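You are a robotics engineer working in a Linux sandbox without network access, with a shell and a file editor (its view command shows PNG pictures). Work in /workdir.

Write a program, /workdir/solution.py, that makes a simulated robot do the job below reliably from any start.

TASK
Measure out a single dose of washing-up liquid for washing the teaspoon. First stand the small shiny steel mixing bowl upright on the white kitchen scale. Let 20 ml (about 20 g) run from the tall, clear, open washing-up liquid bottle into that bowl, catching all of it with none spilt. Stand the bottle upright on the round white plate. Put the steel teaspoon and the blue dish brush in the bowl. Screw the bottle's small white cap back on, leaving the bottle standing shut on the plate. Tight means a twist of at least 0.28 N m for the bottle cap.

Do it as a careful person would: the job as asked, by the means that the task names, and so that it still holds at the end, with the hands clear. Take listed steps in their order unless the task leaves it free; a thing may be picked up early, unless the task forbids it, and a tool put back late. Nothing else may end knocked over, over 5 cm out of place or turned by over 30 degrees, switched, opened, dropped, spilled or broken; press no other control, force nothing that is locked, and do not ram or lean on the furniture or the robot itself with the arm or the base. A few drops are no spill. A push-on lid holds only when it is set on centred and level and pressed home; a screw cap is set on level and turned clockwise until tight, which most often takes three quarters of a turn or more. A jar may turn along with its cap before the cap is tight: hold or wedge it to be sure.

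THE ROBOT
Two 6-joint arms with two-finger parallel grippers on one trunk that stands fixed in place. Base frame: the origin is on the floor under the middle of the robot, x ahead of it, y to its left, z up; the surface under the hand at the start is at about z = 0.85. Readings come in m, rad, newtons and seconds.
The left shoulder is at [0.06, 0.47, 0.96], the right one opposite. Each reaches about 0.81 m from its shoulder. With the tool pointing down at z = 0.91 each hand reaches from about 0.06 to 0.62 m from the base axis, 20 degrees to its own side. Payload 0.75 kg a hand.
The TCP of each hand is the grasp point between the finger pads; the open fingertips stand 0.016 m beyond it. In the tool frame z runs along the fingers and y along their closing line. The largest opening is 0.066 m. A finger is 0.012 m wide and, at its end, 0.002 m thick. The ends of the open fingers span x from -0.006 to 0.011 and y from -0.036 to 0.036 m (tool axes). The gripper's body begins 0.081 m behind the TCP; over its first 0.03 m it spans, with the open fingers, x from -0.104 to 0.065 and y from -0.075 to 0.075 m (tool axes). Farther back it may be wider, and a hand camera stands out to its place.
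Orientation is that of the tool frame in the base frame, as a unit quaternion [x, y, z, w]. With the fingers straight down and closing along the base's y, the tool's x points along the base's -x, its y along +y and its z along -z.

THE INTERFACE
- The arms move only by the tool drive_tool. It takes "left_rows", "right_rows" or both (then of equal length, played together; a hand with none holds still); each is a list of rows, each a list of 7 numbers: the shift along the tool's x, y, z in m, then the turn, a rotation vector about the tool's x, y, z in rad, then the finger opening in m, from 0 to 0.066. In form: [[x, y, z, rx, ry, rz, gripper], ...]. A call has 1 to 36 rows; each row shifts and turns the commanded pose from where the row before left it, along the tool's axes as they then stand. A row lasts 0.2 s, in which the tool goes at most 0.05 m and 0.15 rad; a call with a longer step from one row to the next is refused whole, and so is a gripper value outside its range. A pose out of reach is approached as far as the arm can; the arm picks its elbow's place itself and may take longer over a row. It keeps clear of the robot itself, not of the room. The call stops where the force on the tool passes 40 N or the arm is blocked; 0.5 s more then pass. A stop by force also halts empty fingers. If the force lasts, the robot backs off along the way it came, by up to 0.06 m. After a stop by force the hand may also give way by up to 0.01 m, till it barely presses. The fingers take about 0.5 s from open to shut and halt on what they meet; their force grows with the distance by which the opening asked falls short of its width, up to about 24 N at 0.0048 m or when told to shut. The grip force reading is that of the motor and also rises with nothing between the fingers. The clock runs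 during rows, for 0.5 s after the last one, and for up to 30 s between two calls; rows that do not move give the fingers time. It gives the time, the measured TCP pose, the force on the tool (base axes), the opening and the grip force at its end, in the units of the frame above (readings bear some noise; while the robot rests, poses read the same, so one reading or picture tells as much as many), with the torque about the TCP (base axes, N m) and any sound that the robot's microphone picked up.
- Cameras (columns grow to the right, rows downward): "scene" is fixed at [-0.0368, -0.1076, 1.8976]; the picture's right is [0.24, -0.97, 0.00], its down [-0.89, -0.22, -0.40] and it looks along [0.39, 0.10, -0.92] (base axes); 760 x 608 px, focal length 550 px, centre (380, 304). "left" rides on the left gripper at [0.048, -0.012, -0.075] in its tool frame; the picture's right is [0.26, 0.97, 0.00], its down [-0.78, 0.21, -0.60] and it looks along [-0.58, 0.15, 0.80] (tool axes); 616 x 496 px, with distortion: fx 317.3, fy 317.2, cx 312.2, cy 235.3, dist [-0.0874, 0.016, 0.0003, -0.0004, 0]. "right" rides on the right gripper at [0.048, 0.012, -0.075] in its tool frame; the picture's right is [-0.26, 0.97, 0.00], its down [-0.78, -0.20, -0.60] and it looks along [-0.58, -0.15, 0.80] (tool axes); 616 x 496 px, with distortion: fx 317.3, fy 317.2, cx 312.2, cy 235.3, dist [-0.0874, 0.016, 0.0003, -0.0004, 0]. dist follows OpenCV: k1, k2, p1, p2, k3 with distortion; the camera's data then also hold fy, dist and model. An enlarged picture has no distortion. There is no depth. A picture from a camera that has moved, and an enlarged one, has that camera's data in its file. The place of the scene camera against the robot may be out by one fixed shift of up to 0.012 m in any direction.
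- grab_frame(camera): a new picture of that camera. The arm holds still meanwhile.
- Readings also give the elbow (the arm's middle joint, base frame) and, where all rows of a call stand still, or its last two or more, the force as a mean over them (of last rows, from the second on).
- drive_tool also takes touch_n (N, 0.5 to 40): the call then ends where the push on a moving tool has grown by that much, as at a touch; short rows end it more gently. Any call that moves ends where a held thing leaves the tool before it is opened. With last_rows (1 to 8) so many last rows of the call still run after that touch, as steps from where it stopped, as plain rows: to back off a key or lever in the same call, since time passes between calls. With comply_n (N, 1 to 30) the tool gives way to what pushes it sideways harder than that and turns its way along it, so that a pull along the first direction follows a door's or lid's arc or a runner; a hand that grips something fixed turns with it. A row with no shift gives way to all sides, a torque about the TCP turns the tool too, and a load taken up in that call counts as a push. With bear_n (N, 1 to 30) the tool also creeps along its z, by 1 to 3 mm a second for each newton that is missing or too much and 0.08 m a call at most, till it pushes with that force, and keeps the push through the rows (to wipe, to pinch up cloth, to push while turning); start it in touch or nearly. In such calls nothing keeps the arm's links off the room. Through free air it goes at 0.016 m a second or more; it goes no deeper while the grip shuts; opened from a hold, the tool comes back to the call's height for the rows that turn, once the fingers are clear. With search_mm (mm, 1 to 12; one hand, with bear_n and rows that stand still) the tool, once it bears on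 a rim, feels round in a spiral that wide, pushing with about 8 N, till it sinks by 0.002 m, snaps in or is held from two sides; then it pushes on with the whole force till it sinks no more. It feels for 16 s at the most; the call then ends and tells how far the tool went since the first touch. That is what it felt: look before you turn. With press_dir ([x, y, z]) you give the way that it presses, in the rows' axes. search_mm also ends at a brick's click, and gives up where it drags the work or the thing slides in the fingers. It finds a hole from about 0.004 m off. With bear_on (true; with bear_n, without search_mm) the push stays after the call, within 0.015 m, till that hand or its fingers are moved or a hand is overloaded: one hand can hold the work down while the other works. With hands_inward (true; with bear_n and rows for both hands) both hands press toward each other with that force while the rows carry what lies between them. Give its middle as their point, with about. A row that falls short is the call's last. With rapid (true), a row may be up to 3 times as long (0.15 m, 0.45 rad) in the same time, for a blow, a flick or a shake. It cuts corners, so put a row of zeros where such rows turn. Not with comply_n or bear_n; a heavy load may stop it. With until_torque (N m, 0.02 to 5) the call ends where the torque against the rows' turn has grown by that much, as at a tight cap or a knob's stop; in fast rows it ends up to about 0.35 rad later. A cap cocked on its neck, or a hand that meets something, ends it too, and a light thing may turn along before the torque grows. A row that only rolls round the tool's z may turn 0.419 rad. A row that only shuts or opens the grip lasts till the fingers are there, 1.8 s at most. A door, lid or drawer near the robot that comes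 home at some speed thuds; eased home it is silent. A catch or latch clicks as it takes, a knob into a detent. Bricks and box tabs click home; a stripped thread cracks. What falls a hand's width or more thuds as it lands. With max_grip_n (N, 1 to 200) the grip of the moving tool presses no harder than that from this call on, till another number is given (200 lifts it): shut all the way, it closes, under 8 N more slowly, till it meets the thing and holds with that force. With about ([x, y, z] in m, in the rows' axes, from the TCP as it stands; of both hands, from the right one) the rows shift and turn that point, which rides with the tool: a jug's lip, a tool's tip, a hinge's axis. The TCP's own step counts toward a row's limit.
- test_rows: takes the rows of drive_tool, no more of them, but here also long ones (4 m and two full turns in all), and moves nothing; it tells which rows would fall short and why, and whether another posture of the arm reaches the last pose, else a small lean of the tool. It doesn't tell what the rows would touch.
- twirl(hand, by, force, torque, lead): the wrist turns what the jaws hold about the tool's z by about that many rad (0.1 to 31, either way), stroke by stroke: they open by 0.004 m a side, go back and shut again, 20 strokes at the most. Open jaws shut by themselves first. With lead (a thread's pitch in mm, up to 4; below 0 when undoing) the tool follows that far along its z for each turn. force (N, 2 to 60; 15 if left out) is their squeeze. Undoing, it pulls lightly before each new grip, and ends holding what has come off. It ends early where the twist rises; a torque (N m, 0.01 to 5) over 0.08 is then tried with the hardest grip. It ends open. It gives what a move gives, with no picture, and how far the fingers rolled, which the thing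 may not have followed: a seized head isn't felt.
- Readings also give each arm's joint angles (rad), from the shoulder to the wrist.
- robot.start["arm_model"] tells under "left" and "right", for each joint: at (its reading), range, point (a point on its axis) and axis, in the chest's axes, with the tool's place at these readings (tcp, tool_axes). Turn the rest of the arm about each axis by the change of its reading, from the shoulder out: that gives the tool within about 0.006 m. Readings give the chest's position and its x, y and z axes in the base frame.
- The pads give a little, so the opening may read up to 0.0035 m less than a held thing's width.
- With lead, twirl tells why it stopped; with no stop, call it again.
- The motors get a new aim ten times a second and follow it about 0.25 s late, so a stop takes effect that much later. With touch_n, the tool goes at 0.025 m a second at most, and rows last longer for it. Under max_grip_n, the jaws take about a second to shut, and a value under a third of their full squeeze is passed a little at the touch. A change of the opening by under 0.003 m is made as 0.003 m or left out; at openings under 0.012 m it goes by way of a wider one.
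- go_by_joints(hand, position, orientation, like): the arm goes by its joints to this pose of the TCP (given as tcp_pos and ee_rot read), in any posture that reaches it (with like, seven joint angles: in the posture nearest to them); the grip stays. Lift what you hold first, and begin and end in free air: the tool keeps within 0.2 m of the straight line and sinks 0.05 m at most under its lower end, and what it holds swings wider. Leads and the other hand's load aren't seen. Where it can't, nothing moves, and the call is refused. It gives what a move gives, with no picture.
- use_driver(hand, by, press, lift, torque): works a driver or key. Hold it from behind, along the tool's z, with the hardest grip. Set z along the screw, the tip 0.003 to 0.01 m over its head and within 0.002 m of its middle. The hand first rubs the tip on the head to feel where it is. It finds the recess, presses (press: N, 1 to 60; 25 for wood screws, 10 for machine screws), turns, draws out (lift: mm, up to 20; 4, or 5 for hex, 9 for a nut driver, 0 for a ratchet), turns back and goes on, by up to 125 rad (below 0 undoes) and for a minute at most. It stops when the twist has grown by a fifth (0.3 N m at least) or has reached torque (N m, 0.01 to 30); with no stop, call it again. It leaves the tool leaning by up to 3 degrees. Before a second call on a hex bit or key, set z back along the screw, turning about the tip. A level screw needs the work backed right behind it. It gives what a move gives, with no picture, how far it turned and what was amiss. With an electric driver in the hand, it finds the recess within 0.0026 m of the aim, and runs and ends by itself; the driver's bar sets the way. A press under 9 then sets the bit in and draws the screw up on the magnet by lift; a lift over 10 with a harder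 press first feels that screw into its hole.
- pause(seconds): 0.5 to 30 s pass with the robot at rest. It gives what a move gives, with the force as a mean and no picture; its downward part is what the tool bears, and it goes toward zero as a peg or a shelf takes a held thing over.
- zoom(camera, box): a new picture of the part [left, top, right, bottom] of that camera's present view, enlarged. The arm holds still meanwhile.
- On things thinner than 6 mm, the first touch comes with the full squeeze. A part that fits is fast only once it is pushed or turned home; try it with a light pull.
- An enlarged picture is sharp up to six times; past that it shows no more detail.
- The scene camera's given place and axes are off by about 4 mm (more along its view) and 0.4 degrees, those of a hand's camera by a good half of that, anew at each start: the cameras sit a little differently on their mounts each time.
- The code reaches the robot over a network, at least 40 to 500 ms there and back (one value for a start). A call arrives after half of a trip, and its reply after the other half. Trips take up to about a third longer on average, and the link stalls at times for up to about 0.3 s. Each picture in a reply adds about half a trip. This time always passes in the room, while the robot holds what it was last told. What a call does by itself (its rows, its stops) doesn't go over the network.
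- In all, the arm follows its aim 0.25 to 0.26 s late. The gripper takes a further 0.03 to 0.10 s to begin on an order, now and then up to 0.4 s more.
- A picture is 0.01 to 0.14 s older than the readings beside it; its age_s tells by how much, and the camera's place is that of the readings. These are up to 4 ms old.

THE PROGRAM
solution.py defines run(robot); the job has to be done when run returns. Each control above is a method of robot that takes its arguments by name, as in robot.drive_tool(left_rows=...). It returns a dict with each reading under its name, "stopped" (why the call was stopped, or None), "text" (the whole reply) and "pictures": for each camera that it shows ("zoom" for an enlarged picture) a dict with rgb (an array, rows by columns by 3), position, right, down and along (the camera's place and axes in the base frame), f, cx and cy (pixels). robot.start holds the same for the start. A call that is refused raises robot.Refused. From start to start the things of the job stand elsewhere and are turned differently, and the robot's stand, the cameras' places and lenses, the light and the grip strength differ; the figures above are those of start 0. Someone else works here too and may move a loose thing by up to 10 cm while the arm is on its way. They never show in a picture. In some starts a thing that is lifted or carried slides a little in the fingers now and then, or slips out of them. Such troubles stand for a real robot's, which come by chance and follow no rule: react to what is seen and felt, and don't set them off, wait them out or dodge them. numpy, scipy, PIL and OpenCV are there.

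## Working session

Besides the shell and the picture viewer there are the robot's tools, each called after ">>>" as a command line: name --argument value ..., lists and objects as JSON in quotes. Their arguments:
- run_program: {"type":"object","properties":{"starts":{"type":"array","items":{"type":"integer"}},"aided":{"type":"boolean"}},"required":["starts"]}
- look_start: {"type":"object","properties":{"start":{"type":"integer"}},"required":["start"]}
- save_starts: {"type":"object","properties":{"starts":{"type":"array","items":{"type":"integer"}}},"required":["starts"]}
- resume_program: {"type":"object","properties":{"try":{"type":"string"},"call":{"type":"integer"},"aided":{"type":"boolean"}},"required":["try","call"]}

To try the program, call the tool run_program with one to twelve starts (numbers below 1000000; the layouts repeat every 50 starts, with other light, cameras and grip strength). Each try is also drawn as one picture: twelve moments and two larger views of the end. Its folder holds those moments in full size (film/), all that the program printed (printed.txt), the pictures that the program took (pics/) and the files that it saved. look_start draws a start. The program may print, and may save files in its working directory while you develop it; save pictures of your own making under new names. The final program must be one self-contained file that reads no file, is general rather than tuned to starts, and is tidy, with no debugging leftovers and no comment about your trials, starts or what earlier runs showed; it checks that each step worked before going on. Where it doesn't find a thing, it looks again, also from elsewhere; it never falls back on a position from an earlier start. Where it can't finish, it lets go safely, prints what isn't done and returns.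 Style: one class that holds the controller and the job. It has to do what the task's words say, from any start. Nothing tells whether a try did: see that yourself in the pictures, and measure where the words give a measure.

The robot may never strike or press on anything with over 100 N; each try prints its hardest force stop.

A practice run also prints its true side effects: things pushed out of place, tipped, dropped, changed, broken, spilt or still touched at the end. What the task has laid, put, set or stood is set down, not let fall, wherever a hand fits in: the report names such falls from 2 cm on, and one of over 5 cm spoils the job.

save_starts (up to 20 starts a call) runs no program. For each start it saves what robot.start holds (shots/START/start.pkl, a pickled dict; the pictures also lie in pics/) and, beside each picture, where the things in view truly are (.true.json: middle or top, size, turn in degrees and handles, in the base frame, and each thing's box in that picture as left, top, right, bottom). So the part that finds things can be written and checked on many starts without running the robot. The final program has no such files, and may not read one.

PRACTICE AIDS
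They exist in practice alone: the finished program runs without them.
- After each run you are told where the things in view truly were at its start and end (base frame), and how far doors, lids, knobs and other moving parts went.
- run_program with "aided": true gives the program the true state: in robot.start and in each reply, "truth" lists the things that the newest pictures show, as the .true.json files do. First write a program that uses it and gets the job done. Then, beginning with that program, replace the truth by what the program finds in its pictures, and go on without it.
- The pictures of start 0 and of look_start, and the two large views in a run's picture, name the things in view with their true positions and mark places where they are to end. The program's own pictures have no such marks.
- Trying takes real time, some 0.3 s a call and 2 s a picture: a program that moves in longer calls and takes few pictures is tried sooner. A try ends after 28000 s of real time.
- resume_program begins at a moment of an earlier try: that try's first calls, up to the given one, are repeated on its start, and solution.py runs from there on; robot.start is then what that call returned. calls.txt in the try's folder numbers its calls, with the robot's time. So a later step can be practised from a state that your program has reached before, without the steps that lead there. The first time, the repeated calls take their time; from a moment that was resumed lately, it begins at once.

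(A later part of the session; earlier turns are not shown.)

```bash
cd /workdir && sed -n 1,250p src/f_job.py
```

```text
    # ------------------------------------------------------------------ the steps of the job

    def survey(self):
        """Find the things and calibrate the cameras and the arms."""
        for hand in HANDS:
            self.park(hand)
        scale = self.find("scale")
        self.obstacles["rest"] = [(*self.spot(scale, [x, y, 0])[:2], radius, COUNTER + height) for x, y, radius, height in TAKEN]
        for name in ("bowl", "plate", "bottle"):
            self.find(name)
        self.draw_map()
        for hand in HANDS:
            self.calibrate(hand)
            self.park(hand)
        for name in ("scale", "bowl", "plate", "bottle", "brush", "spoon", "cap"):
            with contextlib.suppress(RuntimeError):
                self.find(name)

    def stand_bowl(self):
        """Take the bowl by its rim and stand it on the scale."""
        scale = self.found["scale"]

        def grips(bowl):
            toward = self.bearing(SHOULDER["left"] - bowl[:3])
            carried = self.about_z(self.bearing(SHOULDER["left"] - scale[:3]) - toward)
            for swing, lean, roll in itertools.product(np.arange(-60, 61, 15) * DEG, np.arange(-30, 31, 10) * DEG, (-90 * DEG, 90 * DEG)):
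                axes = self.tool(toward + swing + np.pi, 78 * DEG, roll) @ self.about_y(lean)
                rim = 0.099 * self.heading(toward + swing) + 0.09 * UP
                stretch = np.linalg.norm(scale[:3] + 0.05 * UP + carried @ (rim - HAND * axes[:, 2]) - SHOULDER["left"])
                yield (0.3 * abs(swing) + 0.5 * abs(lean) + 20 * max(stretch - 0.57, 0),
                       [(bowl[:3] + rim - 0.06 * axes[:, 2], axes), (bowl[:3] + rim, axes)])

        def settings():
            for aside, yaw in itertools.product((0, 0.008, 0.016), np.arange(-60, 61, 10) * DEG):
                point, axes = self.holding_at("left", self.spot(scale, [0, aside, PAN_HEIGHT]), self.found["bowl"][3] + yaw)
                yield 25 * aside + 0.2 * abs(yaw), [(point + 0.035 * UP, axes), (point, axes)]

        if self.apart(self.find("bowl"), scale) < 0.03:
            return
        self.move("left", *self.approach_open("left", "bowl", grips, 0.05), within=0.002)
        self.lift("left", "bowl", 0.055)
        over, (point, axes) = self.choose("left", settings(), ["scale"], from_here=True)[1]
        self.move("left", over, step=0.015)
        self.check_grip("left", "bowl")
        self.lower("left", point, axes, 0.018, 0.001)
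        self.let_go("left", 0.035, -0.06 * axes[:, 2])
        self.park("left")
        if self.apart(self.find("bowl"), scale) >= 0.03:
            raise RuntimeError("the bowl isn't on the scale")

    def work_place(self):
        """The nearest place for the plate at which the left hand reaches the bottle and the right one its neck."""
        plate, scale = self.found["plate"][:3], self.found["scale"]
        places = plate + np.array([[x, y, 0] for x in np.arange(-0.2, 0.051, 0.005) for y in np.arange(-0.1, 0.3, 0.005)])
        left, right = (np.linalg.norm((places - SHOULDER[hand])[:, :2], axis=1) for hand in HANDS)
        faults = (left - 0.785).clip(0) + (right - 0.4).clip(0) + (scale[0] + FRONT_EDGE + 0.05 - places[:, 0]).clip(0)
        for name in set(self.found) & set(self.obstacles) - {"plate"}:
            if self.apart(self.found[name], plate) > 0.06:
                posts = np.array(self.obstacles[name])
                room = (np.linalg.norm(places[:, None, :2] - posts[:, :2], axis=2) - posts[:, 2]).min(1)
                faults += 2 * (PLATE_RADIUS + 0.01 - room).clip(0)
        return places[np.argmin(np.linalg.norm(places - plate, axis=1) + 10 * faults)]

    def slide_plate(self, target):
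        """Push the plate, with the bottle on it, to a place with the two fingertips of the right hand."""
        def pushes(plate):
            toward = self.bearing(target - plate[:3])
            for pitch, roll in itertools.product((90, 82, 75, 68, 60, 52), (0, np.pi)):
                axes = self.tool(toward, pitch * DEG, roll)
                behind = (0.006 + self.tip_depth(axes, OPEN)) * UP - (0.102 + 0.01 * np.cos(pitch * DEG)) * self.heading(toward)
                start = plate[:3] + behind - 0.015 * self.heading(toward)
                yield 0.02 * (90 - pitch), [(start + 0.05 * UP, axes), (start, axes), (plate[:3] + behind, axes)]

        *way_down, (point, axes) = self.approach_open("right", "plate", pushes)
        way = target - self.found["plate"][:3]
        if self.plate_home is None:
            self.plate_home = self.found["plate"][:3]
        self.move("right", *way_down, within=0.003)
        self.move("right", (point + way, axes), step=0.005, free=False)
        for name in ("plate", "bottle") if self.found["bottle"][2] > COUNTER else ("plate",):
            self.note(name, self.found[name] + [*way, 0])
        back = -0.02 * self.heading(self.bearing(way))
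        self.move("right", (point + way + back, axes), (point + way + back + 0.05 * UP, axes))
        self.park("right")

    def drag_plate(self, target):
        """Draw the empty plate to a place with the two fingertips of the right hand in its well."""
        def grips(plate):
            toward = self.bearing(target - plate[:3])
            point = plate[:3] + 0.04 * self.heading(toward) + (PLATE_FLOOR + 0.018) * UP
            for roll in (0, np.pi):
                axes = self.tool(toward, np.pi / 2, roll)
                yield 0, [(point + 0.058 * UP, axes), (point, axes)]

        _, (point, axes) = self.approach_open("right", "plate", grips)
        way = target - self.found["plate"][:3]
        if self.plate_home is None:
            self.plate_home = self.found["plate"][:3]
        self.lower("right", point, axes, 0.012, 0.01)
        way += 0.012 * self.heading(self.bearing(way))
        self.move("right", (point - 0.008 * UP, axes), (point - 0.008 * UP + way, axes), step=0.005, free=False)
        self.note("plate", np.r_[target, 0])
        self.move("right", (point + 0.06 * UP + way, axes), free=False)
        self.park("right")

    def bring_plate_near(self):
        """Slide the plate to where both hands reach a bottle on it, if it stands too far off."""
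        for _ in range(3):
            if self.apart(self.find("plate"), self.work_place()) < 0.016:
                break
            (self.slide_plate if self.found["bottle"][2] > COUNTER else self.drag_plate)(self.work_place())

    def return_plate(self):
        """Slide the plate back to where it stood."""
        for _ in range(3):
            if self.plate_home is None or self.apart(self.find("plate"), self.plate_home) < 0.025:
                return
            self.find("bottle")
            self.slide_plate(self.plate_home)
        raise RuntimeError("the plate isn't back in its place")

    def cap_grips(self, cap, pitches=(90,)):
        toward = self.bearing(cap[:3] - SHOULDER["right"])
        for pitch, swing in itertools.product(pitches, np.array([0, -20, 20, -45, 45, -90, 90]) * DEG):
            axes = self.tool(toward + swing, pitch * DEG)
            point = cap[:3] + (0.005 + self.tip_depth(axes, 0.033)) * UP
            point -= (point[2] - cap[2] - 0.014) * np.tan((90 - pitch) * DEG) * self.heading(toward + swing)
            yield 0.02 * (90 - pitch) + 0.2 * abs(swing), [(point + 0.055 * UP, axes), (point, axes)]

    def handy(self, point):
        """Whether the right hand can take the cap from above at a point while the bottle stands on the plate."""
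        plate, shoulder = self.found["plate"][:3], SHOULDER["right"]
        swing = self.wrap(self.bearing(point - shoulder) - self.bearing(plate - shoulder))
        return 0.3 < self.apart(point, shoulder) < 0.54 and swing < -0.33 and self.apart(point, plate) > 0.145

    def lay_cap_ready(self):
        """Move the cap to the nearest handy place."""
        def settings():
            cap, scale = self.found["cap"], self.found["scale"]
            for x, y in itertools.product(np.arange(FRONT_EDGE + 0.06, FREE_DEPTH, 0.02), np.arange(-0.85, -0.25, 0.02)):
                target = self.spot(scale, [x, y, 0])
                if self.handy(target) and all(self.apart(target, post) > post[2] + 0.08 for post in self.obstacles["rest"]):
                    swing = self.bearing(target - SHOULDER["right"]) - self.bearing(cap[:3] - SHOULDER["right"])
                    point, axes = self.holding_at("right", target, cap[3] + swing)
                    yield 5 * self.apart(target, cap), [(point + 0.05 * UP, axes), (point, axes)]

        self.move("right", *self.approach_open("right", "cap", lambda cap: self.cap_grips(cap, (90, 80, 70, 60, 50))), within=0.0015)
        self.lift("right", "cap", 0.05)
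        over, (point, axes) = self.choose("right", settings(), ["counter"], from_here=True)[1]
        self.move("right", over, step=0.02)
        self.check_grip("right", "cap")
        self.lower("right", point, axes, 0.014, 0.003)
        self.let_go("right", 0.035, 0.055 * UP)
        self.find("cap", ("right", "scene"))
        self.park("right")

    def prepare(self):
        """Make room for the work with two hands before the bottle stands in the way."""
        self.bring_plate_near()
        if not self.handy(self.known("cap")[:3]):
            self.lay_cap_ready()

    @staticmethod
    def wrist_up(q):
        """Whether the wrist is bent the way that leaves its roll free for pouring."""
        return q[4] < 0

    def body_grips(self, bottle):
        for azimuth, height in itertools.product(bottle[3] + np.array([0, np.pi]), (0.15, 0.165)):
            axes = self.tool(azimuth, 0)
            point = bottle[:3] + height * UP + 0.004 * axes[:, 2]
            yield 20 * (height - 0.15), [(point - 0.095 * axes[:, 2], axes), (point, axes), (point + 0.06 * UP, axes)]

    def turn_bottle(self, yaw):
        """Turn the standing bottle toward having its length along yaw. Its neck is oval and falls in line with the fingers."""
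        def grips(bottle):
            neck, angle = bottle[:3] + (BOTTLE_HEIGHT - 0.009) * UP, self.wrap(yaw - bottle[3], np.pi)
            for end, askew, short, pitch in itertools.product((0, np.pi), *np.radians([(0, 20, 40, 55), (0, 10, 25, 45), (0, 10, 20, 30)])):
                first, last = (self.tool(bottle[3] + end + np.sign(angle) * turn, pitch) for turn in (askew, abs(angle) - short))
                if askew <= abs(angle) - short > 0.2:
                    yield (0.6 * askew + 3 * short + pitch,
                           [(neck - 0.07 * first[:, 2], first), (neck, first), (neck, last), (neck - 0.07 * last[:, 2], last)])

        ready, first, last, clear = self.approach_open("right", "bottle", grips, suits=self.wrist_up)
        self.move("right", ready, first, within=0.003)
        self.grasp("right", "neck")
        self.move("right", last, step=0.006, free=False)
        self.note("bottle", np.r_[self.found["bottle"][:3], self.bearing(last[1][:, 2])])
        self.let_go("right", OPEN, clear[0] - last[0])
        self.park("right")

    def take_bottle(self):
        """Take the bottle across its narrow side, having turned it first if that can't be reached."""
        for _ in range(3):
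            bottle = self.find("bottle")
            if self.can("right", self.body_grips(bottle), ["bottle"], self.wrist_up):
                break
            self.turn_bottle(self.bearing(bottle[:3] - SHOULDER["right"]))
        self.move("right", *self.approach_open("right", "bottle", self.body_grips, suits=self.wrist_up)[:2], within=0.002)
        self.lift("right", "bottle", 0.06)

    def watch_scale(self):
        """Point the left hand's camera at the display."""
        def stations():
            for side in (38, 25, 50, 10):
                toward = self.found["scale"][3] - side * DEG
                point = self.spot(self.found["scale"], DISPLAY) - 0.164 * self.heading(toward) + 0.16 * UP
                yield 0.01 * abs(side - 38), [(point, self.tool(toward, 80 * DEG))]

        self.grip["left"] = OPEN
        self.travel("left", self.choose("left", stations())[0])
        return self.grab("left")

    def pour(self, view, tilt):
        """Dip the tilted bottle again and again, as far as gives a few grams each time, until the scale shows the dose."""
        level, weight = self.joints("right")[5] + tilt, self.weigh(view)
        tilt, running = tilt + 12 * DEG, False
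        while weight < self.empty_weight + DOSE and tilt < 117 * DEG:
            self.check_grip("right", "bottle")
            dip, rest = (np.r_[self.joints("right")[:5], level - angle] for angle in (tilt, tilt - 7 * DEG))
            self.follow("right", self.sweep(self.joints("right"), dip, 0.09) + [dip] * 2 + [rest] * 4, free=False)
            gained = self.weigh(view, None if running else weight) - weight
            if gained < -5:
                raise RuntimeError("the bowl has left the scale")
            weight += gained
            flow = max(gained, 0) + (3 if gained > 0 and not running else 0)
            wanted = np.clip((self.empty_weight + DOSE - weight) / 2.2, 1, 3.5)
            tilt += DEG * (0.6 * (wanted ** 0.67 - flow ** 0.67) + 0.04 * gained)
            running |= gained > 0

    def dose(self):
        """Tip the bottle over the bowl while the left hand's camera reads the scale."""
        def pourings(bowl):
            length = BOTTLE_HEIGHT - self.held["right"][1][0]
            for azimuth in np.arange(-10, 61, 5) * DEG:
                point = bowl[:3] - (length + 0.025) * self.heading(azimuth + np.pi / 2) + 0.185 * UP
                poses = [(point + 0.01 * UP, self.tool(azimuth, 0))] + [(point, self.tool(azimuth, 0, -tilt * DEG)) for tilt in (70, 118)]
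                yield abs(azimuth - 15 * DEG), poses

        self.stand_bowl()
        self.take_bottle()
        upright, tipped, _ = self.approach("right", "bowl", pourings)
        if self.found["bowl"][2] == COUNTER:
            raise RuntimeError("the bowl has left the scale")
        view = self.watch_scale()
        if self.empty_weight is None:
            self.empty_weight = self.weigh(view)
        self.move("right", tipped, step=0.02, within=0.003)
        try:
```

```bash
cd /workdir && sed -n 250,479p src/f_job.py; cat src/z_run.py; cat dev/hooks.py dev/x8.py
```

```text
        try:
            self.pour(view, 70 * DEG)
        finally:
            self.move("right", tipped, step=0.02, free=False)
            self.ask("pause", seconds=1.5)
            self.move("right", upright, step=0.02, free=False)
        weight = self.weigh(view)
        self.park("left")
        if weight < self.empty_weight + DOSE - 1:
            raise RuntimeError(f"only {weight - self.empty_weight} g ran from the bottle")
        self.weight = weight

    def bottle_on_plate(self):
        return self.apart(self.find("plate"), self.find("bottle")) < 0.03

    def stand_bottle(self):
        """Stand the bottle in the middle of the plate, its length toward the left arm as far as that goes."""
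        def settings(plate):
            wanted = self.bearing(plate[:3] - SHOULDER["left"])
            for yaw in np.arange(-180, 180, 5) * DEG:
                point, axes = self.holding_at("right", plate[:3] + PLATE_FLOOR * UP, yaw)
                yield 2 * abs(self.wrap(yaw - wanted, np.pi)), [(point + 0.06 * UP, axes), (point, axes)]

        if "right" not in self.held:
            if self.bottle_on_plate():
                return
            self.take_bottle()
        _, (point, axes) = self.approach("right", "plate", settings)
        self.check_grip("right", "bottle")
        self.lower("right", point, axes, 0.022, 0.016)
        self.let_go("right", OPEN, -0.085 * axes[:, 2], 0.17 * UP)
        self.park("right")
        if not self.bottle_on_plate():
            raise RuntimeError("the bottle isn't on the plate")

    def layings(self, bowl):
        """Ways to lay what the left hand holds in the bowl; the deeper it lies, the better."""
        _, offset, turn = self.held["left"]
        balls, count = self.gripper("left"), len(self.load["left"])
        draws = np.random.default_rng(0).uniform([-np.pi, -0.3, -1, -0.08, -0.03], [np.pi, 0.8, 1, 0.04, 0.03], (40000, 5))
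        axes = Rotation.from_euler("ZYX", draws[:, :3]).as_matrix() @ turn.T
        points = Rotation.from_euler("z", draws[:, :1]).apply(np.c_[draws[:, 3:], 0 * draws[:, 0]]) - axes @ offset
        middles = points[:, None] + balls[:, :3] @ axes.transpose(0, 2, 1)
        across, wall = np.linalg.norm(middles[..., :2], axis=2), np.linspace(0, 0.15, 300)
        needs, gaps = [], np.abs(wall[:, None] - wall)
        for k, radius in enumerate(balls[:, 3] + np.where(np.arange(len(balls)) < count + 2, 0.006, 0.009)):
            rests = (np.interp(wall, *BOWL_INSIDE) + np.sqrt((radius ** 2 - gaps ** 2).clip(0))) * (gaps < radius)
            needs.append(np.interp(across[:, k], wall, rests.max(1)) - middles[:, k, 2])
        points[:, 2] += np.max(needs, axis=0)
        costs = 60 * (2 * np.max(needs, axis=0) - np.max(needs[:count], axis=0) + middles[:, :count, 2].mean(1))
        points += bowl[:3]
        good = (across[:, count - 1] < 0.09) & ((across[:, :count] < BOWL_RADIUS) | (middles[:, :count, 0] > 0.02)).all(1)
        good &= np.linalg.norm(points + 0.05 * UP - HAND * axes[:, :, 2] - SHOULDER["left"], axis=1) < 0.615
        for k in np.nonzero(good)[0]:
            back = 0.05 * UP - 0.03 * self.heading(self.bearing(bowl[:3] - SHOULDER["left"]))
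            yield costs[k], [(points[k] + back + 0.03 * UP, axes[k]), (points[k] + 0.015 * UP, axes[k]), (points[k], axes[k])]

    def bowl_has_gained(self):
        """Whether the scale shows that something has come into the bowl since it was last read."""
        before, self.weight = self.weight, self.weigh(self.watch_scale())
        self.park("left")
        return self.weight > before + 4

    def put_in_bowl(self, name, along, above, slant, opening):
        """Take the spoon or the brush by its handle and lay it in the bowl."""
        def grips(thing):
            for end, lean, cant, inward in itertools.product((0, np.pi), np.arange(-30, 31, 10) * DEG, np.arange(-24, 25, 6) * DEG, (0, 0.014, 0.028)):
                axes = self.tool(thing[3] + end, np.pi / 2 - lean) @ self.turn([cant, 0, 0])
                tips = self.spot(thing, [along + inward, 0, 0.008])
                point = self.at_height(tips - 0.008 * axes[:, 2] - 0.002 * axes[:, 0], COUNTER + above + self.tip_depth(axes, opening))
                cost = abs(lean * np.cos(end) - slant) + 4 * abs(cant) + 1.5 * (end == 0 and min(lean, slant) < 0) + 40 * inward
                yield cost, [(point + 0.055 * UP, axes), (point, axes)]

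        if self.weight is None:
            raise RuntimeError("the dose has to come first")
        if name in self.taken_at and self.bowl_has_gained():
            return
        self.find(name)
        ready, (point, axes) = self.approach_open("left", name, grips)
        self.grip["left"] = opening
        self.move("left", ready, (point + 0.014 * UP, axes))
        self.lower("left", point, axes, 0.012, 0.012 if above == 0 else 0.001)
        self.lift("left", name, 0.06)
        poses = self.approach("left", "bowl", self.layings, ["scale", "spoon"])
        self.check_grip("left", name)
        self.move("left", *poses, step=0.01, within=0.003)
        self.check_grip("left", name)
        balls = self.body("left", self.joints("left"))[:len(self.load["left"])]
        self.part_with("left")
        self.obstacles[name] = np.c_[balls[:, :2], balls[:, 3] + 0.03, balls[:, 2] + balls[:, 3] + 0.01]
        self.fingers("left", self.gap("left") + 0.016)
        self.move("left", *poses[1::-1], free=False)
        if not self.bowl_has_gained():
            raise RuntimeError(f"the {name} isn't in the bowl")

    def put_spoon_in(self):
        self.put_in_bowl("spoon", along=-0.04, above=0, slant=30 * DEG, opening=0.025)

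    def put_brush_in(self):
        self.put_in_bowl("brush", along=-0.01, above=0.007, slant=-20 * DEG, opening=0.045)

    def face_bottle(self):
        """Have the bottle's length point to the left arm."""
        for turns_left in (2, 1, 0):
            bottle = self.find("bottle")
            wanted = self.bearing(bottle[:3] - SHOULDER["left"])
            if not turns_left or abs(self.wrap(bottle[3] - wanted, np.pi)) < 24 * DEG:
                return
            self.turn_bottle(wanted)

    def steady_bottle(self):
        """Hold the standing bottle with the left hand, and bear on it a little, or the arm would creep up with it."""
        def grips(bottle):
            toward = self.bearing(bottle[:3] - SHOULDER["left"])
            askew = self.wrap(bottle[3] - toward, np.pi)
            for share, short in itertools.product((1, 0.75, 0.5, 0.25), (0, 0.005, 0.01, 0.015)):
                axes = self.tool(toward + share * askew, 0)
                point = bottle[:3] + 0.125 * UP - short * axes[:, 2]
                yield 3 * (1 - share) * abs(askew) + 30 * short, [(point - 0.085 * axes[:, 2], axes), (point, axes)]

        self.move("left", *self.approach_open("left", "bottle", grips, suits=lambda q: abs(q[3]) < 1.7), step=0.008, within=0.0015)
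        self.grasp("left", "bottle")
        point, axes = self.pose("left")
        self.move("left", (point - 0.004 * UP, axes), free=False)

    def top_of_bottle(self):
        """Roughly where the mouth of the held bottle is. The bottle leans as it is shifted, so its top moves most."""
        standing = self.found["bottle"]
        fit, held = self.locate("bottle", self.cameras["scene"], standing)
        return standing[:3] + BOTTLE_HEIGHT * UP + (1.35 * (held - standing)[:3] if fit > CERTAIN["bottle"] else 0)

    def over_neck(self):
        """The axes of the right tool at the start of a stroke."""
        return self.tool(self.bearing(self.found["bottle"][:3] - SHOULDER["right"]), np.pi / 2, -2.85)

    def set_cap_on(self):
        """Fetch the cap and let it down over the neck."""
        mouth, axes = self.top_of_bottle(), self.over_neck()
        self.move("right", *self.approach_open("right", "cap", self.cap_grips), within=0.001)
        self.lift("right", "cap", 0.05)
        beside = mouth + 0.018 * UP - axes @ (self.held["right"][1] + [0.03, 0, 0])
        self.travel("right", self.choose("right", [(0, [(beside, axes)])], ["bottle"])[0])
        for _ in range(3):
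            self.check_grip("right", "cap")
            self.held["right"] = "cap", self.find_held_cap(), axes.T
            mouth = self.find_mouth(mouth, axes)
            point = self.holding_at("right", mouth, 0)[0]
            self.move("right", (point + 0.014 * UP, axes), step=0.01)
            borne = self.lower("right", point, axes, 0.006, CAP_DEPTH + 0.013, within=0.001)
            if self.pose("right")[0][2] > point[2] - 0.6 * CAP_DEPTH:
                self.roll("right", 0, bear_n=8, search_mm=6)
            if borne and abs(point[2] - CAP_DEPTH - self.pose("right")[0][2]) < 0.4 * CAP_DEPTH:
                return self.part_with("right")
            self.move("right", (point + 0.018 * UP, axes), step=0.006, free=False)
        raise RuntimeError("the cap doesn't go over the neck")

    def regrip_cap(self):
        """Take the cap on the neck in the middle of the fingers, with the wrist rolled back, and bear on it a little."""
        point, axes = self.found["cap"][:3] + 0.019 * UP, self.over_neck()
        if self.grip["right"] == 0:
            self.fall_in_step("right")
            self.fingers("right", self.gap("right") + 0.016)
            self.follow("right", self.sweep(self.joints("right"), np.r_[self.joints("right")[:5], -2.85], 0.14))
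        else:
            self.travel("right", self.choose("right", [(0, [(point + 0.045 * UP, axes), (point, axes)])], ["bottle", "cap"])[0])
        self.move("right", (point, axes), within=0.001)
        self.grasp("right", "cap")
        self.move("right", (point - 0.006 * UP, axes), free=False)

    def tighten_cap(self):
        """Turn the cap clockwise, stroke by stroke, until the twist is well past tight or the fingers slip on it."""
        readings, twists = [], np.zeros(1)
        for _ in range(3):
            self.regrip_cap()
            while self.joints("right")[5] < 2.7:
                self.roll("right", 0.07 if twists[-1] > 0.08 else 0.2)
                self.check_grip("right", "cap")
                readings.append(self.reading["right_ft_torque"][2])
                twists = readings - np.median(readings[:9])
                if twists[-1] > TIGHT + 0.2 or (twists.max() > TIGHT + 0.02 and twists.argmax() < len(twists) - 4):
                    return
        raise RuntimeError("the cap doesn't get tight")

    def shut_bottle(self):
        """Screw the cap on with the right hand while the left one keeps the bottle from turning."""
        if not (self.cap_tight and self.cap_on()):
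            self.stand_bottle()
            self.bring_plate_near()
            if not self.cap_on() and not self.can("right", self.cap_grips(self.known("cap")), ["cap", "counter"]):
                self.lay_cap_ready()
            self.face_bottle()
            self.steady_bottle()
            if not self.cap_on() or self.find("cap")[2] == COUNTER:
                self.set_cap_on()
            self.tighten_cap()
            self.cap_tight, sideways = True, 0.05 * self.pose("right")[1][:, 0]
            self.let_go("right", OPEN, 0.045 * UP, 0.02 * UP + sideways, 0.02 * UP - sideways)
            self.park("right")
            self.let_go("left", OPEN, -0.085 * self.pose("left")[1][:, 2])
            self.park("left")
        if not self.bottle_on_plate() or self.find("cap")[2] == COUNTER:
            raise RuntimeError("the bottle doesn't stand shut on the plate")

    # ------------------------------------------------------------------ the whole job

    def attempt(self, step):
        """Try a step up to three times, clearing the hands after each mishap. Gives the last mishap, or None."""
        for _ in range(3):
            try:
                return step()
            except (RuntimeError, self.robot.Refused) as trouble:
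                mishap = str(trouble)
            for hand in 2 * HANDS[::-1]:
                with contextlib.suppress(RuntimeError, self.robot.Refused):
                    self.clear(hand)
        return mishap

    def do(self):
        """Do the steps in their order, and print those that couldn't be done."""
        mishap = self.attempt(self.survey)
        if mishap:
            print(f"Nothing is done: {mishap}.")
            return
        for step, words in ((self.stand_bowl, "stand the bowl on the scale"), (self.prepare, None),
                            (self.dose, "dose the liquid"), (self.stand_bottle, "stand the bottle on the plate"),
                            (self.put_spoon_in, "put the spoon in the bowl"), (self.put_brush_in, "put the brush in the bowl"),
                            (self.shut_bottle, "screw the cap on"), (self.return_plate, "slide the plate back")):
            mishap = self.attempt(step)
            if mishap and words:
                print(f"Not done: {words}, as {mishap}.")


def run(robot):
    Job(robot).do()


import pickle, time, os, json, traceback
np.set_printoptions(precision=4, suppress=True, linewidth=220)
NAMES={'scale':'kitchen scale pan','plate':'side plate','bowl':'steel mixing bowl','bottle':'washing-up liquid bottle','cap':'bottle cap','spoon':'teaspoon','brush':'dish brush'}
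class Dev(Job):
    def __init__(s, robot, state=None):
        s.lf=open('log.txt','w'); s.nv=0; s.truth={}; s.now={}; s.t0=time.time(); s.ncall=0; s.notes=[]; s.skip=0; s.nstep=0
        if state:
            s.robot=robot; s.reading=dict(robot.start); s.__dict__.update(pickle.load(open('/workdir/runs/'+state+'.pkl','rb'))); s.skip=s.nstep; s.nstep=0; s.notes=[]
        else: super().__init__(robot); s.note_truth(robot.start)
    def log(s,*a):
        print('[%d %.1f r%.0f]'%(s.ncall,s.reading['time_s'],time.time()-s.t0),*a,file=s.lf); s.lf.flush()
    def note_truth(s,o):
        t=o.get('truth') or []
        if isinstance(t,dict): t=t.get('things',[])
        s.now={a['name']:a for a in t}; s.truth.update(s.now)
    def ask(s,control,**k):
        try: o=super().ask(control,**k)
        except s.robot.Refused as e: s.ncall+=1; s.log('REFUSED',control,str(e)[:300]); raise
        s.ncall+=1
        if control in('grab_frame','zoom'): s.note_truth(o)
        extra={a:b for a,b in k.items() if not a.endswith('rows') and a not in('position','orientation','like','box','camera')}
        if o.get('stopped'): s.notes.append('stop@%d'%s.ncall)
        if o.get('stopped') or (extra and control not in('go_by_joints','pause')): s.log('   call',control,extra,'stopped:',str(o.get('stopped'))[:100],'|',' ; '.join(l for l in o['text'].split('\n') if not l.startswith(('left','right','time_s','chest','truth','stopped')))[:300])
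        for l in o['text'].split('\n'):
            if 'sound' in l.lower() or 'heard' in l.lower() or 'microphone' in l.lower(): s.log('SOUND',l[:200])
        return o
    def view(s,camera,picture):
        v=super().view(camera,picture); s.nv+=1; v['n']=s.nv; v['file']='v%03d_%s.pkl'%(s.ncall,camera); s.lastfile=v['file']
        if picture is (s.robot.start.get('pictures') or {}).get(camera): return v
        pickle.dump(dict(view=v,errors=s.errors.copy(),truth=s.now,all=dict(s.truth),found=dict(s.found),obstacles=dict(s.obstacles),held=dict(s.held),load=dict(s.load),grip=dict(s.grip),reading={k:a for k,a in s.reading.items() if k not in('pictures','arm_model','text','truth')}),open(v['file'],'wb'))
        return v
    def state(s,h,aim=None):
        p,R=s.pose(h); L=s.reading
        e='' if aim is None else 'err %s %s'%(((p-aim[0])*1e3).round(1),(s.turn_vector(R@aim[1].T)/DEG).round(1))
        return '%s p %s %s q %s F %s T %s gap %.4f %.0f'%(h[0],p,e,s.joints(h).round(2),L[h+'_wrist_force'],L[h+'_ft_torque'],L[h+'_finger_gap'],L[h+'_grasp_force'])
    def drive(s,h,path,*a,**k):
        r=super().drive(h,path,*a,**k); s.log('  drive',len(path),s.state(h,s.forward(h,path[-1]))); return r
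    def choose(s,h,options,*a,**k):
        t=time.time(); options=list(options)
        try: q,poses=super().choose(h,options,*a,**k)
        except RuntimeError: s.log('  choose NONE of',len(options),'%.1fs'%(time.time()-t)); raise
        s.log('  choose cost %.2f best %.2f'%(next(c for c,p in options if p is poses),min(c for c,p in options)),len(options),'q',q.round(2),'room %.3f'%s.clearance(h,s.trace(h,poses,q) or [q],a[0] if a else ()),'%.1fs'%(time.time()-t)); return q,poses
    def fingers(s,h,o):
        super().fingers(h,o); s.log('  fingers',round(o,4),s.state(h))
    def learn_from(s,v):
        t=time.time(); r=super().learn_from(v); e=s.errors; k=6+12*HANDS.index(v['camera'])
        s.log('learn',v['camera'],r,[(len(a[1]),round(float(np.abs(s.mark_misses(a,e)).mean()),2)) for a in s.sightings[-4:]] if r else '','scene',(e[:3]/DEG).round(2),(e[3:6]*1e3).round(1),'zeros',(e[k:k+6]/DEG).round(2),'mount',(e[k+6:k+9]/DEG).round(2),(e[k+9:k+12]*1e3).round(1),'%.1fs'%(time.time()-t)); return r
    def off(s,name,p):
        t=s.now.get(NAMES[name])
        if not t: return ''
        c=t.get('centre') or t['top']
        return 'off %s %s'%(((p[:2]-c[:2])*1e3).round(1),'%.1f'%(s.wrap(p[3]-t['yaw']*DEG,PERIODS[name])/DEG) if len(p)>3 and name in('bottle','spoon','brush') else '')
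    def locate(s,name,view,near):
        t=time.time(); f,p=super().locate(name,view,near)
        s.log('LOCATE',name,view['camera'],'fit %.2f'%f,'OK' if f>CERTAIN[name] else 'LOW',p,'moved %.1f'%(s.apart(p,near)*1e3),s.off(name,p),s.lastfile,'%.1fs'%(time.time()-t)); return f,p
    def search(s,name,camera):
        s.log('SEARCH',name,camera)
        if s.nstep>1: s.notes.append('search:%s/%s'%(name,camera))
        return super().search(name,camera)
    def tell(s,*names):
        s.log('   TRUTH',[(n,[s.truth.get(NAMES[n],{}).get(k) for k in('centre','yaw','tilt')],NAMES[n] in s.now) for n in names])
    def find_mouth(s,rough,axes):
        m=super().find_mouth(rough,axes); s.log('MOUTH rough',rough,'standing',s.found['bottle'],'found',m,s.off('bottle',m),s.lastfile); s.tell('bottle','cap'); return m
    def find_held_cap(s):
        o=super().find_held_cap(); p,R=s.pose('right'); s.log('HELDCAP',o,'planned',s.held['right'][1],s.off('cap',p+R@o),s.lastfile); return o
    def weigh(s,view,last=None):
        w=super().weigh(view,last); s.log('WEIGH',w,'q6 %.2f'%(s.joints('right')[5]/DEG)); return w
    def roll(s,h,a,**k):
        super().roll(h,a,**k); s.log('ROLL %.2f'%a,'q6 %.2f'%s.joints(h)[5],'Tz %.2f left %.2f'%(s.reading['right_ft_torque'][2],s.reading['left_ft_torque'][2]),'p',s.pose(h)[0],'gap %.4f'%s.gap(h))
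        if k: s.notes.append('spiral')
    def regrip_cap(s):
        s.log('REGRIP'); super().regrip_cap()
    def clear(s,h):
        try: super().clear(h)
        except Exception as e: s.log('CLEAR FAILED',h,traceback.format_exc()); s.notes.append('clearfail'); raise
    def attempt(s,step):
        s.nstep+=1
        if s.nstep<=s.skip: return None
        def logged():
            s.log('==== STEP',step.__name__)
            try: return step()
            except Exception as e:
                s.log('MISHAP',step.__name__,traceback.format_exc()); s.notes.append('%s@%d:%s'%(step.__name__,s.ncall,str(e)[:50])); raise
        r=super().attempt(logged)
        d={k:v for k,v in s.__dict__.items() if k not in('robot','lf','reading','t0')}
        pickle.dump(d,open('state_%s.pkl'%step.__name__,'wb')); s.log('SAVED',step.__name__,'at call',s.ncall)
        return r
    def do(s):
        try: super().do()
        finally: print('g',s.weight,s.empty_weight,' '.join(s.notes)[:400]); s.log('END',s.notes)
def run(robot):
    Dev(robot).do()
```

```bash
cd /workdir && cat dev/off.py; echo ------; cat tmp/s4.py; echo ------; cat dev/rv.py; echo -----; cat tmp/ed.py; cat py
```

```text
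"""offline helpers: a Job without a robot"""
import sys,glob,pickle,numpy as np,cv2,os,time
sys.path.insert(0,'/workdir')
from tools_mont import load,truth,mont
src=''.join(open(f).read() for f in sorted(glob.glob('/workdir/src/[a-y]_*.py')))
open('/workdir/tmp/core_mod.py','w').write(src); sys.path.insert(0,'/workdir/tmp')
from core_mod import *
np.set_printoptions(precision=4, suppress=True, linewidth=220)
class NoRobot:
    class Refused(Exception): pass
    def __init__(s,start): s.start=start
def job(i=0): return Job(NoRobot(load(i)))
def P(f): return pickle.load(open(f,'rb'))
def show(im,name='m'): cv2.imwrite('/workdir/tmp/%s.png'%name,np.ascontiguousarray(im[...,::-1] if im.ndim==3 else im))
------
from tmp.s2 import *
def setup(i):
    s=job(i); T={t['name']:t for t in truth(i)}; W={}
    for n,m in NAMES.items():
        if m in T: t=T[m]; W[n]=np.r_[(t.get('centre') or t['top'])[:2],COUNTER,0 if n in('scale','plate','bowl','cap') else t['yaw']*DEG]
    return s,W
def go(i):
    s,W=setup(i); view=s.cameras['scene']; out=[]
    for n in('scale','bowl','plate','bottle','brush'):
        if n in W:
            ev=s.edge_view(view,n,W[n][:3]+FRAMES[n][0]*UP,GRAINS[n]); s.note(n,s.match(n,ev,W[n],0.02,0.05,GRAINS[n])[1])
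    H=s.hiding; s.hiding=lambda *a: np.vstack([H(*a),np.r_[s.found['bowl'][:3]+0.08*UP,0.09]])
    front=s.found['scale'][0]+FRONT_EDGE; name='spoon'
    if name not in W: return [(-1,0)]*2
    for step in(.003,.0022):
        edges=s.edge_view(view,name,np.array([0.48,view['position'][1],COUNTER+FRAMES[name][0]]),0.002)
        tiles=itertools.product(front+0.083+0.126*np.arange(3),np.arange(-0.69,0.5,0.126))
        L=sorted([s.match(name,edges,np.array([x,y,COUNTER,0]),0.063,np.pi,step) for x,y in tiles],key=lambda m:-m[0])
        ok=[s.apart(p,W[name])<0.025 and abs(s.wrap(p[3]-W[name][3]))<0.25 for f,p in L]
        if not any(ok): out.append((99,-1)); continue
        k=ok.index(True); out.append((k,L[k][0]-L[ok.index(False)][0]))
        if k: print(i,step,[(round(float(f),2),(p[:2]-[front,0]).round(2).tolist(),round(p[3],1)) for f,p in L[:k+1]][:4],flush=True)
    return out
if __name__=='__main__':
    from multiprocessing import Pool
    L=[6,8,24,26,36,58,53,0,2,4,10,12,1,3,5,7,9,11,13,15,17,19,74,86]
    with Pool(2) as p: R=np.array(p.map(go,L))
    for k in(0,1): print('ranks',R[:,k,0].astype(int),'margins',R[:,k,1].round(2))
    print(np.sort([setup(i)[1].get('spoon',[9])[0]-setup(i)[1]['scale'][0]-FRONT_EDGE for i in range(40)])[:5])
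------
"""views saved by the Dev hooks"""
from dev.vis import *
import re
def state(f):
    D=P(f)
    if 'j' not in _JJ: _JJ['j']=job(0)
    s=_JJ['j']; s.errors=D['errors']; s.found=dict(D['found']); s.obstacles=dict(D['obstacles']); s.reading=dict(s.reading,**D['reading']); s.held=dict(D['held']); s.load=dict(D['load']); s.grip=dict(D['grip']); s.D=D
    return s,D['view']
_JJ={}
def nums(t): return np.array([float(x) for x in t.split()])
def mouths(pat):
    for d in sorted(glob.glob('/workdir/runs/'+pat)):
        log=open(d+'/log.txt').read()
        caps=re.findall(r'HELDCAP \[([^\]]*)\] planned \[([^\]]*)\].* (v\d+_right.pkl)',log)
        for m,c in zip(re.finditer(r'MOUTH rough \[([^\]]*)\] standing \[([^\]]*)\] found \[([^\]]*)\].* v(\d+)_right',log),caps):
            n=int(m.group(4))
            yield dict(d=d,name=os.path.basename(d),rough=nums(m.group(1)),standing=nums(m.group(2)),found=nums(m.group(3)),files=[d+'/v%03d_right.pkl'%k for k in(n-4,n)],cap=nums(c[0]),planned=nums(c[1]),capfile=d+'/'+c[2])
-----
import sys
def sub(f,a,b,n=1):
    p='/workdir/src/'+f; t=open(p).read()
    assert t.count(a)>=1,('missing',f,a)
    assert n==0 or t.count(a)==n,('count',t.count(a),f,a)
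    open(p,'w').write(t.replace(a,b))
def cut(f,start,end,new):
    """replace from the line that begins with start up to (not including) end"""
    p='/workdir/src/'+f; t=open(p).read()
    assert t.count(start)==1,('count',t.count(start),f,start)
    i=t.index(start); j=t.index(end,i+1) if end else len(t)
    open(p,'w').write(t[:i]+new+t[j:])
#!/bin/bash
cd /workdir; export OMP_NUM_THREADS=1 OPENBLAS_NUM_THREADS=1; PYTHONPATH=$PYTHONPATH:/workdir exec python3 "$@"
```

```bash
cd /workdir && cat dev/mock.py; ls shots/8 shots/8/pics; ls runs | tail -30
```

```text
"""kinematic mock: checks that the planning works on the saved layouts"""
from dev.off import *
import traceback
NAMES={'scale':'kitchen scale pan','plate':'side plate','bowl':'steel mixing bowl','bottle':'washing-up liquid bottle','cap':'bottle cap','spoon':'teaspoon','brush':'dish brush'}
WIDTH={'bowl':0.0104,'bottle':0.04,'cap':0.032,'spoon':0.005,'brush':0.016,'neck':0.012}
class Mock(Job):
    def __init__(s,i,shake=0):
        super().__init__(NoRobot(load(i))); s.W={}; s.rep=[]; s.nrows=0; s.w=173; s.target=None; s.elbow={}; s.dead=False; s.stepname=''
        T={t['name']:t for t in truth(i)}
        for n,m in NAMES.items():
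            if m in T: t=T[m]; s.W[n]=np.r_[(t.get('centre') or t['top'])[:2],COUNTER,0 if n in('scale','plate','bowl','cap') else t['yaw']*DEG]
        s.W['cap']=s.W['scale']+[0,-0.3,0,0]
        if shake:
            g=np.random.default_rng(i+100*shake); n=['bowl','bottle','cap','spoon','brush','plate'][g.integers(6)]
            for _ in range(200):
                p=s.W[n]+np.r_[g.uniform(.04,.1)*s.heading(g.uniform(0,6.3)),0]; b=np.array(BALLS[n]); c=s.spot(p,b[:,:3])
                ok=p[0]>s.W['scale'][0]+FRONT_EDGE+(.05 if n in('bowl','plate') else .02) and (c[:,0]+b[:,3]).max()<s.W['scale'][0]+.09
                for m in s.W:
                    if m!=n: o=np.array(BALLS[m]); d=s.spot(s.W[m],o[:,:3]); ok&=(np.linalg.norm(c[:,None,:2]-d[:,:2],axis=2)-b[:,3:]-o[:,3]).min()>0.01 and s.apart(p,s.W[m])>.05
                if ok: s.W[n]=p; s.rep.append('moved:'+n); break
    def ask(s,c,**k): return {'stopped':None}
    def fall_in_step(s,h): pass
    def roll(s,h,a,**k): s.drive(h,[s.joints(h)+[0,0,0,0,0,a]])
    def drive(s,h,path,free=True,caution=1,after=None):
        q=path[-1]; s.nrows+=len(path)+4; s.reading[h+'_joint angles']=np.insert(q,2,0); s.reading[h+'_tcp_pos']=s.forward(h,q)[0]
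        s.reading['right_ft_torque']=[0,0,0.08+np.clip(s.joints('right')[5]-1.4,0,.37)]
        e=min(p[2] for p in path); k=s.stepname
        s.elbow[k]=min(s.elbow.get(k,9),e)
    def settle(s,*a,**k): pass
    def fingers(s,h,o):
        s.grip[h]=o=min(o,OPEN); s.reading[h+'_finger_gap']=o
    def grasp(s,h,n): s.grip[h]=0; s.reading[h+'_finger_gap']=WIDTH[n]
    def lower(s,h,p,R,*a,**k): s.move(h,(p-(CAP_DEPTH*UP if k else 0),R)); return True
    def approach(s,h,n,*a,**k): s.target=n; return super().approach(h,n,*a,**k)
    def grab(s,c): return None
    def enlarge(s,*a): return None
    def draw_map(s): pass
    def calibrate(s,h): pass
    def note(s,n,p): s.W[n]=p; return super().note(n,p)
    def search(s,n,v): return 1,s.W[n]
    def locate(s,n,v,near): return 1,s.W[n]
    def weigh(s,v,last=None): s.w+=5; return s.w
    def find_mouth(s,m,axes): return m
    def find_held_cap(s): return s.held['right'][1]
    def turn_bottle(s,y): s.rep.append('TURN'); super().turn_bottle(y)
    def slide_plate(s,t): s.rep.append('SLIDE%.0f'%(100*s.apart(t,s.found['plate']))); super().slide_plate(t)
    def drag_plate(s,t): s.rep.append('DRAG%.0f'%(100*s.apart(t,s.found['plate']))); super().drag_plate(t)
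    def travel(s,h,g,*a):
        t=time.time(); n=s.nrows; super().travel(h,g,*a)
        if time.time()-t>1.5 or s.nrows-n>90: s.rep.append('(route %s %.0fs %d rows)'%(traceback.extract_stack()[-2].name,time.time()-t,s.nrows-n))
    def choose(s,h,options,touch=(),*a,**k):
        options=list(options); t=time.time(); q,poses=super().choose(h,options,touch,*a,**k); path=s.trace(h,poses,q); room=s.clearance(h,path,touch)
        c=next(c for c,p in options if p is poses)-min(c for c,p in options); who=traceback.extract_stack()[-2].name; who=s.target if who=='approach' else who
        if who=='bowl' and 'left' in s.held:
            z=s.body(h,path[-1])[:len(s.load[h]),2]-.868; s.rep.append('%s+%.0fmm z%.0f r%.0f'%(s.held[h][0],c/60*1e3,1e3*z.mean(),room*1e3))
        elif room<0.0055 or c>0.9 or time.time()-t>4: s.rep.append('%s(c%.1f r%.0f %.0fs)'%(who,c,room*1e3,time.time()-t))
        return q,poses
    def attempt(s,step):
        s.stepname=step.__name__
        if s.dead or (ONLY and s.stepname not in ONLY+['survey']):
            s.weight=200; return
        try: step()
        except Exception as e:
            s.dead=True; s.rep.append('FAIL in %s: %r @%s'%(step.__name__,e,'>'.join(f.name for f in traceback.extract_tb(e.__traceback__)[1:] if f.name not in('choose','<lambda>'))))
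ONLY=os.environ.get('ONLY','').split()
def one(a):
    i,shake=a; s=Mock(i,shake); t=time.time(); s.do()
    return '%2d %3.0fs rows %4d '%(i,time.time()-t,s.nrows)+' '.join(s.rep)+' | '+' '.join('%s %.2f'%(k[:9],e) for k,e in s.elbow.items() if e<0.75)
if __name__=='__main__':
    from multiprocessing import Pool
    shake=int(os.environ.get('SHAKE',0)); L=list(map(int,sys.argv[1:])) or range(40)
    with Pool(2) as p:
        for r in p.imap(one,[(i,shake) for i in L]): print(r,flush=True)
shots/8:
pics
start.pkl

shots/8/pics:
000_left.json
000_left.png
000_left.true.json
000_right.json
000_right.png
000_right.true.json
000_scene.json
000_scene.png
000_scene.true.json
011_start5
012_start5
013_start5
014_start5
015_start5
016_start5
017_start0
017_start13
017_start4
017_start8
018_start1
018_start10
018_start18
018_start19
018_start25
018_start28
018_start50
018_start58
018_start63
018_start9
021_start0
021_start1
021_start13
021_start18
021_start19
021_start25
021_start28
021_start32
021_start67
021_start8
```

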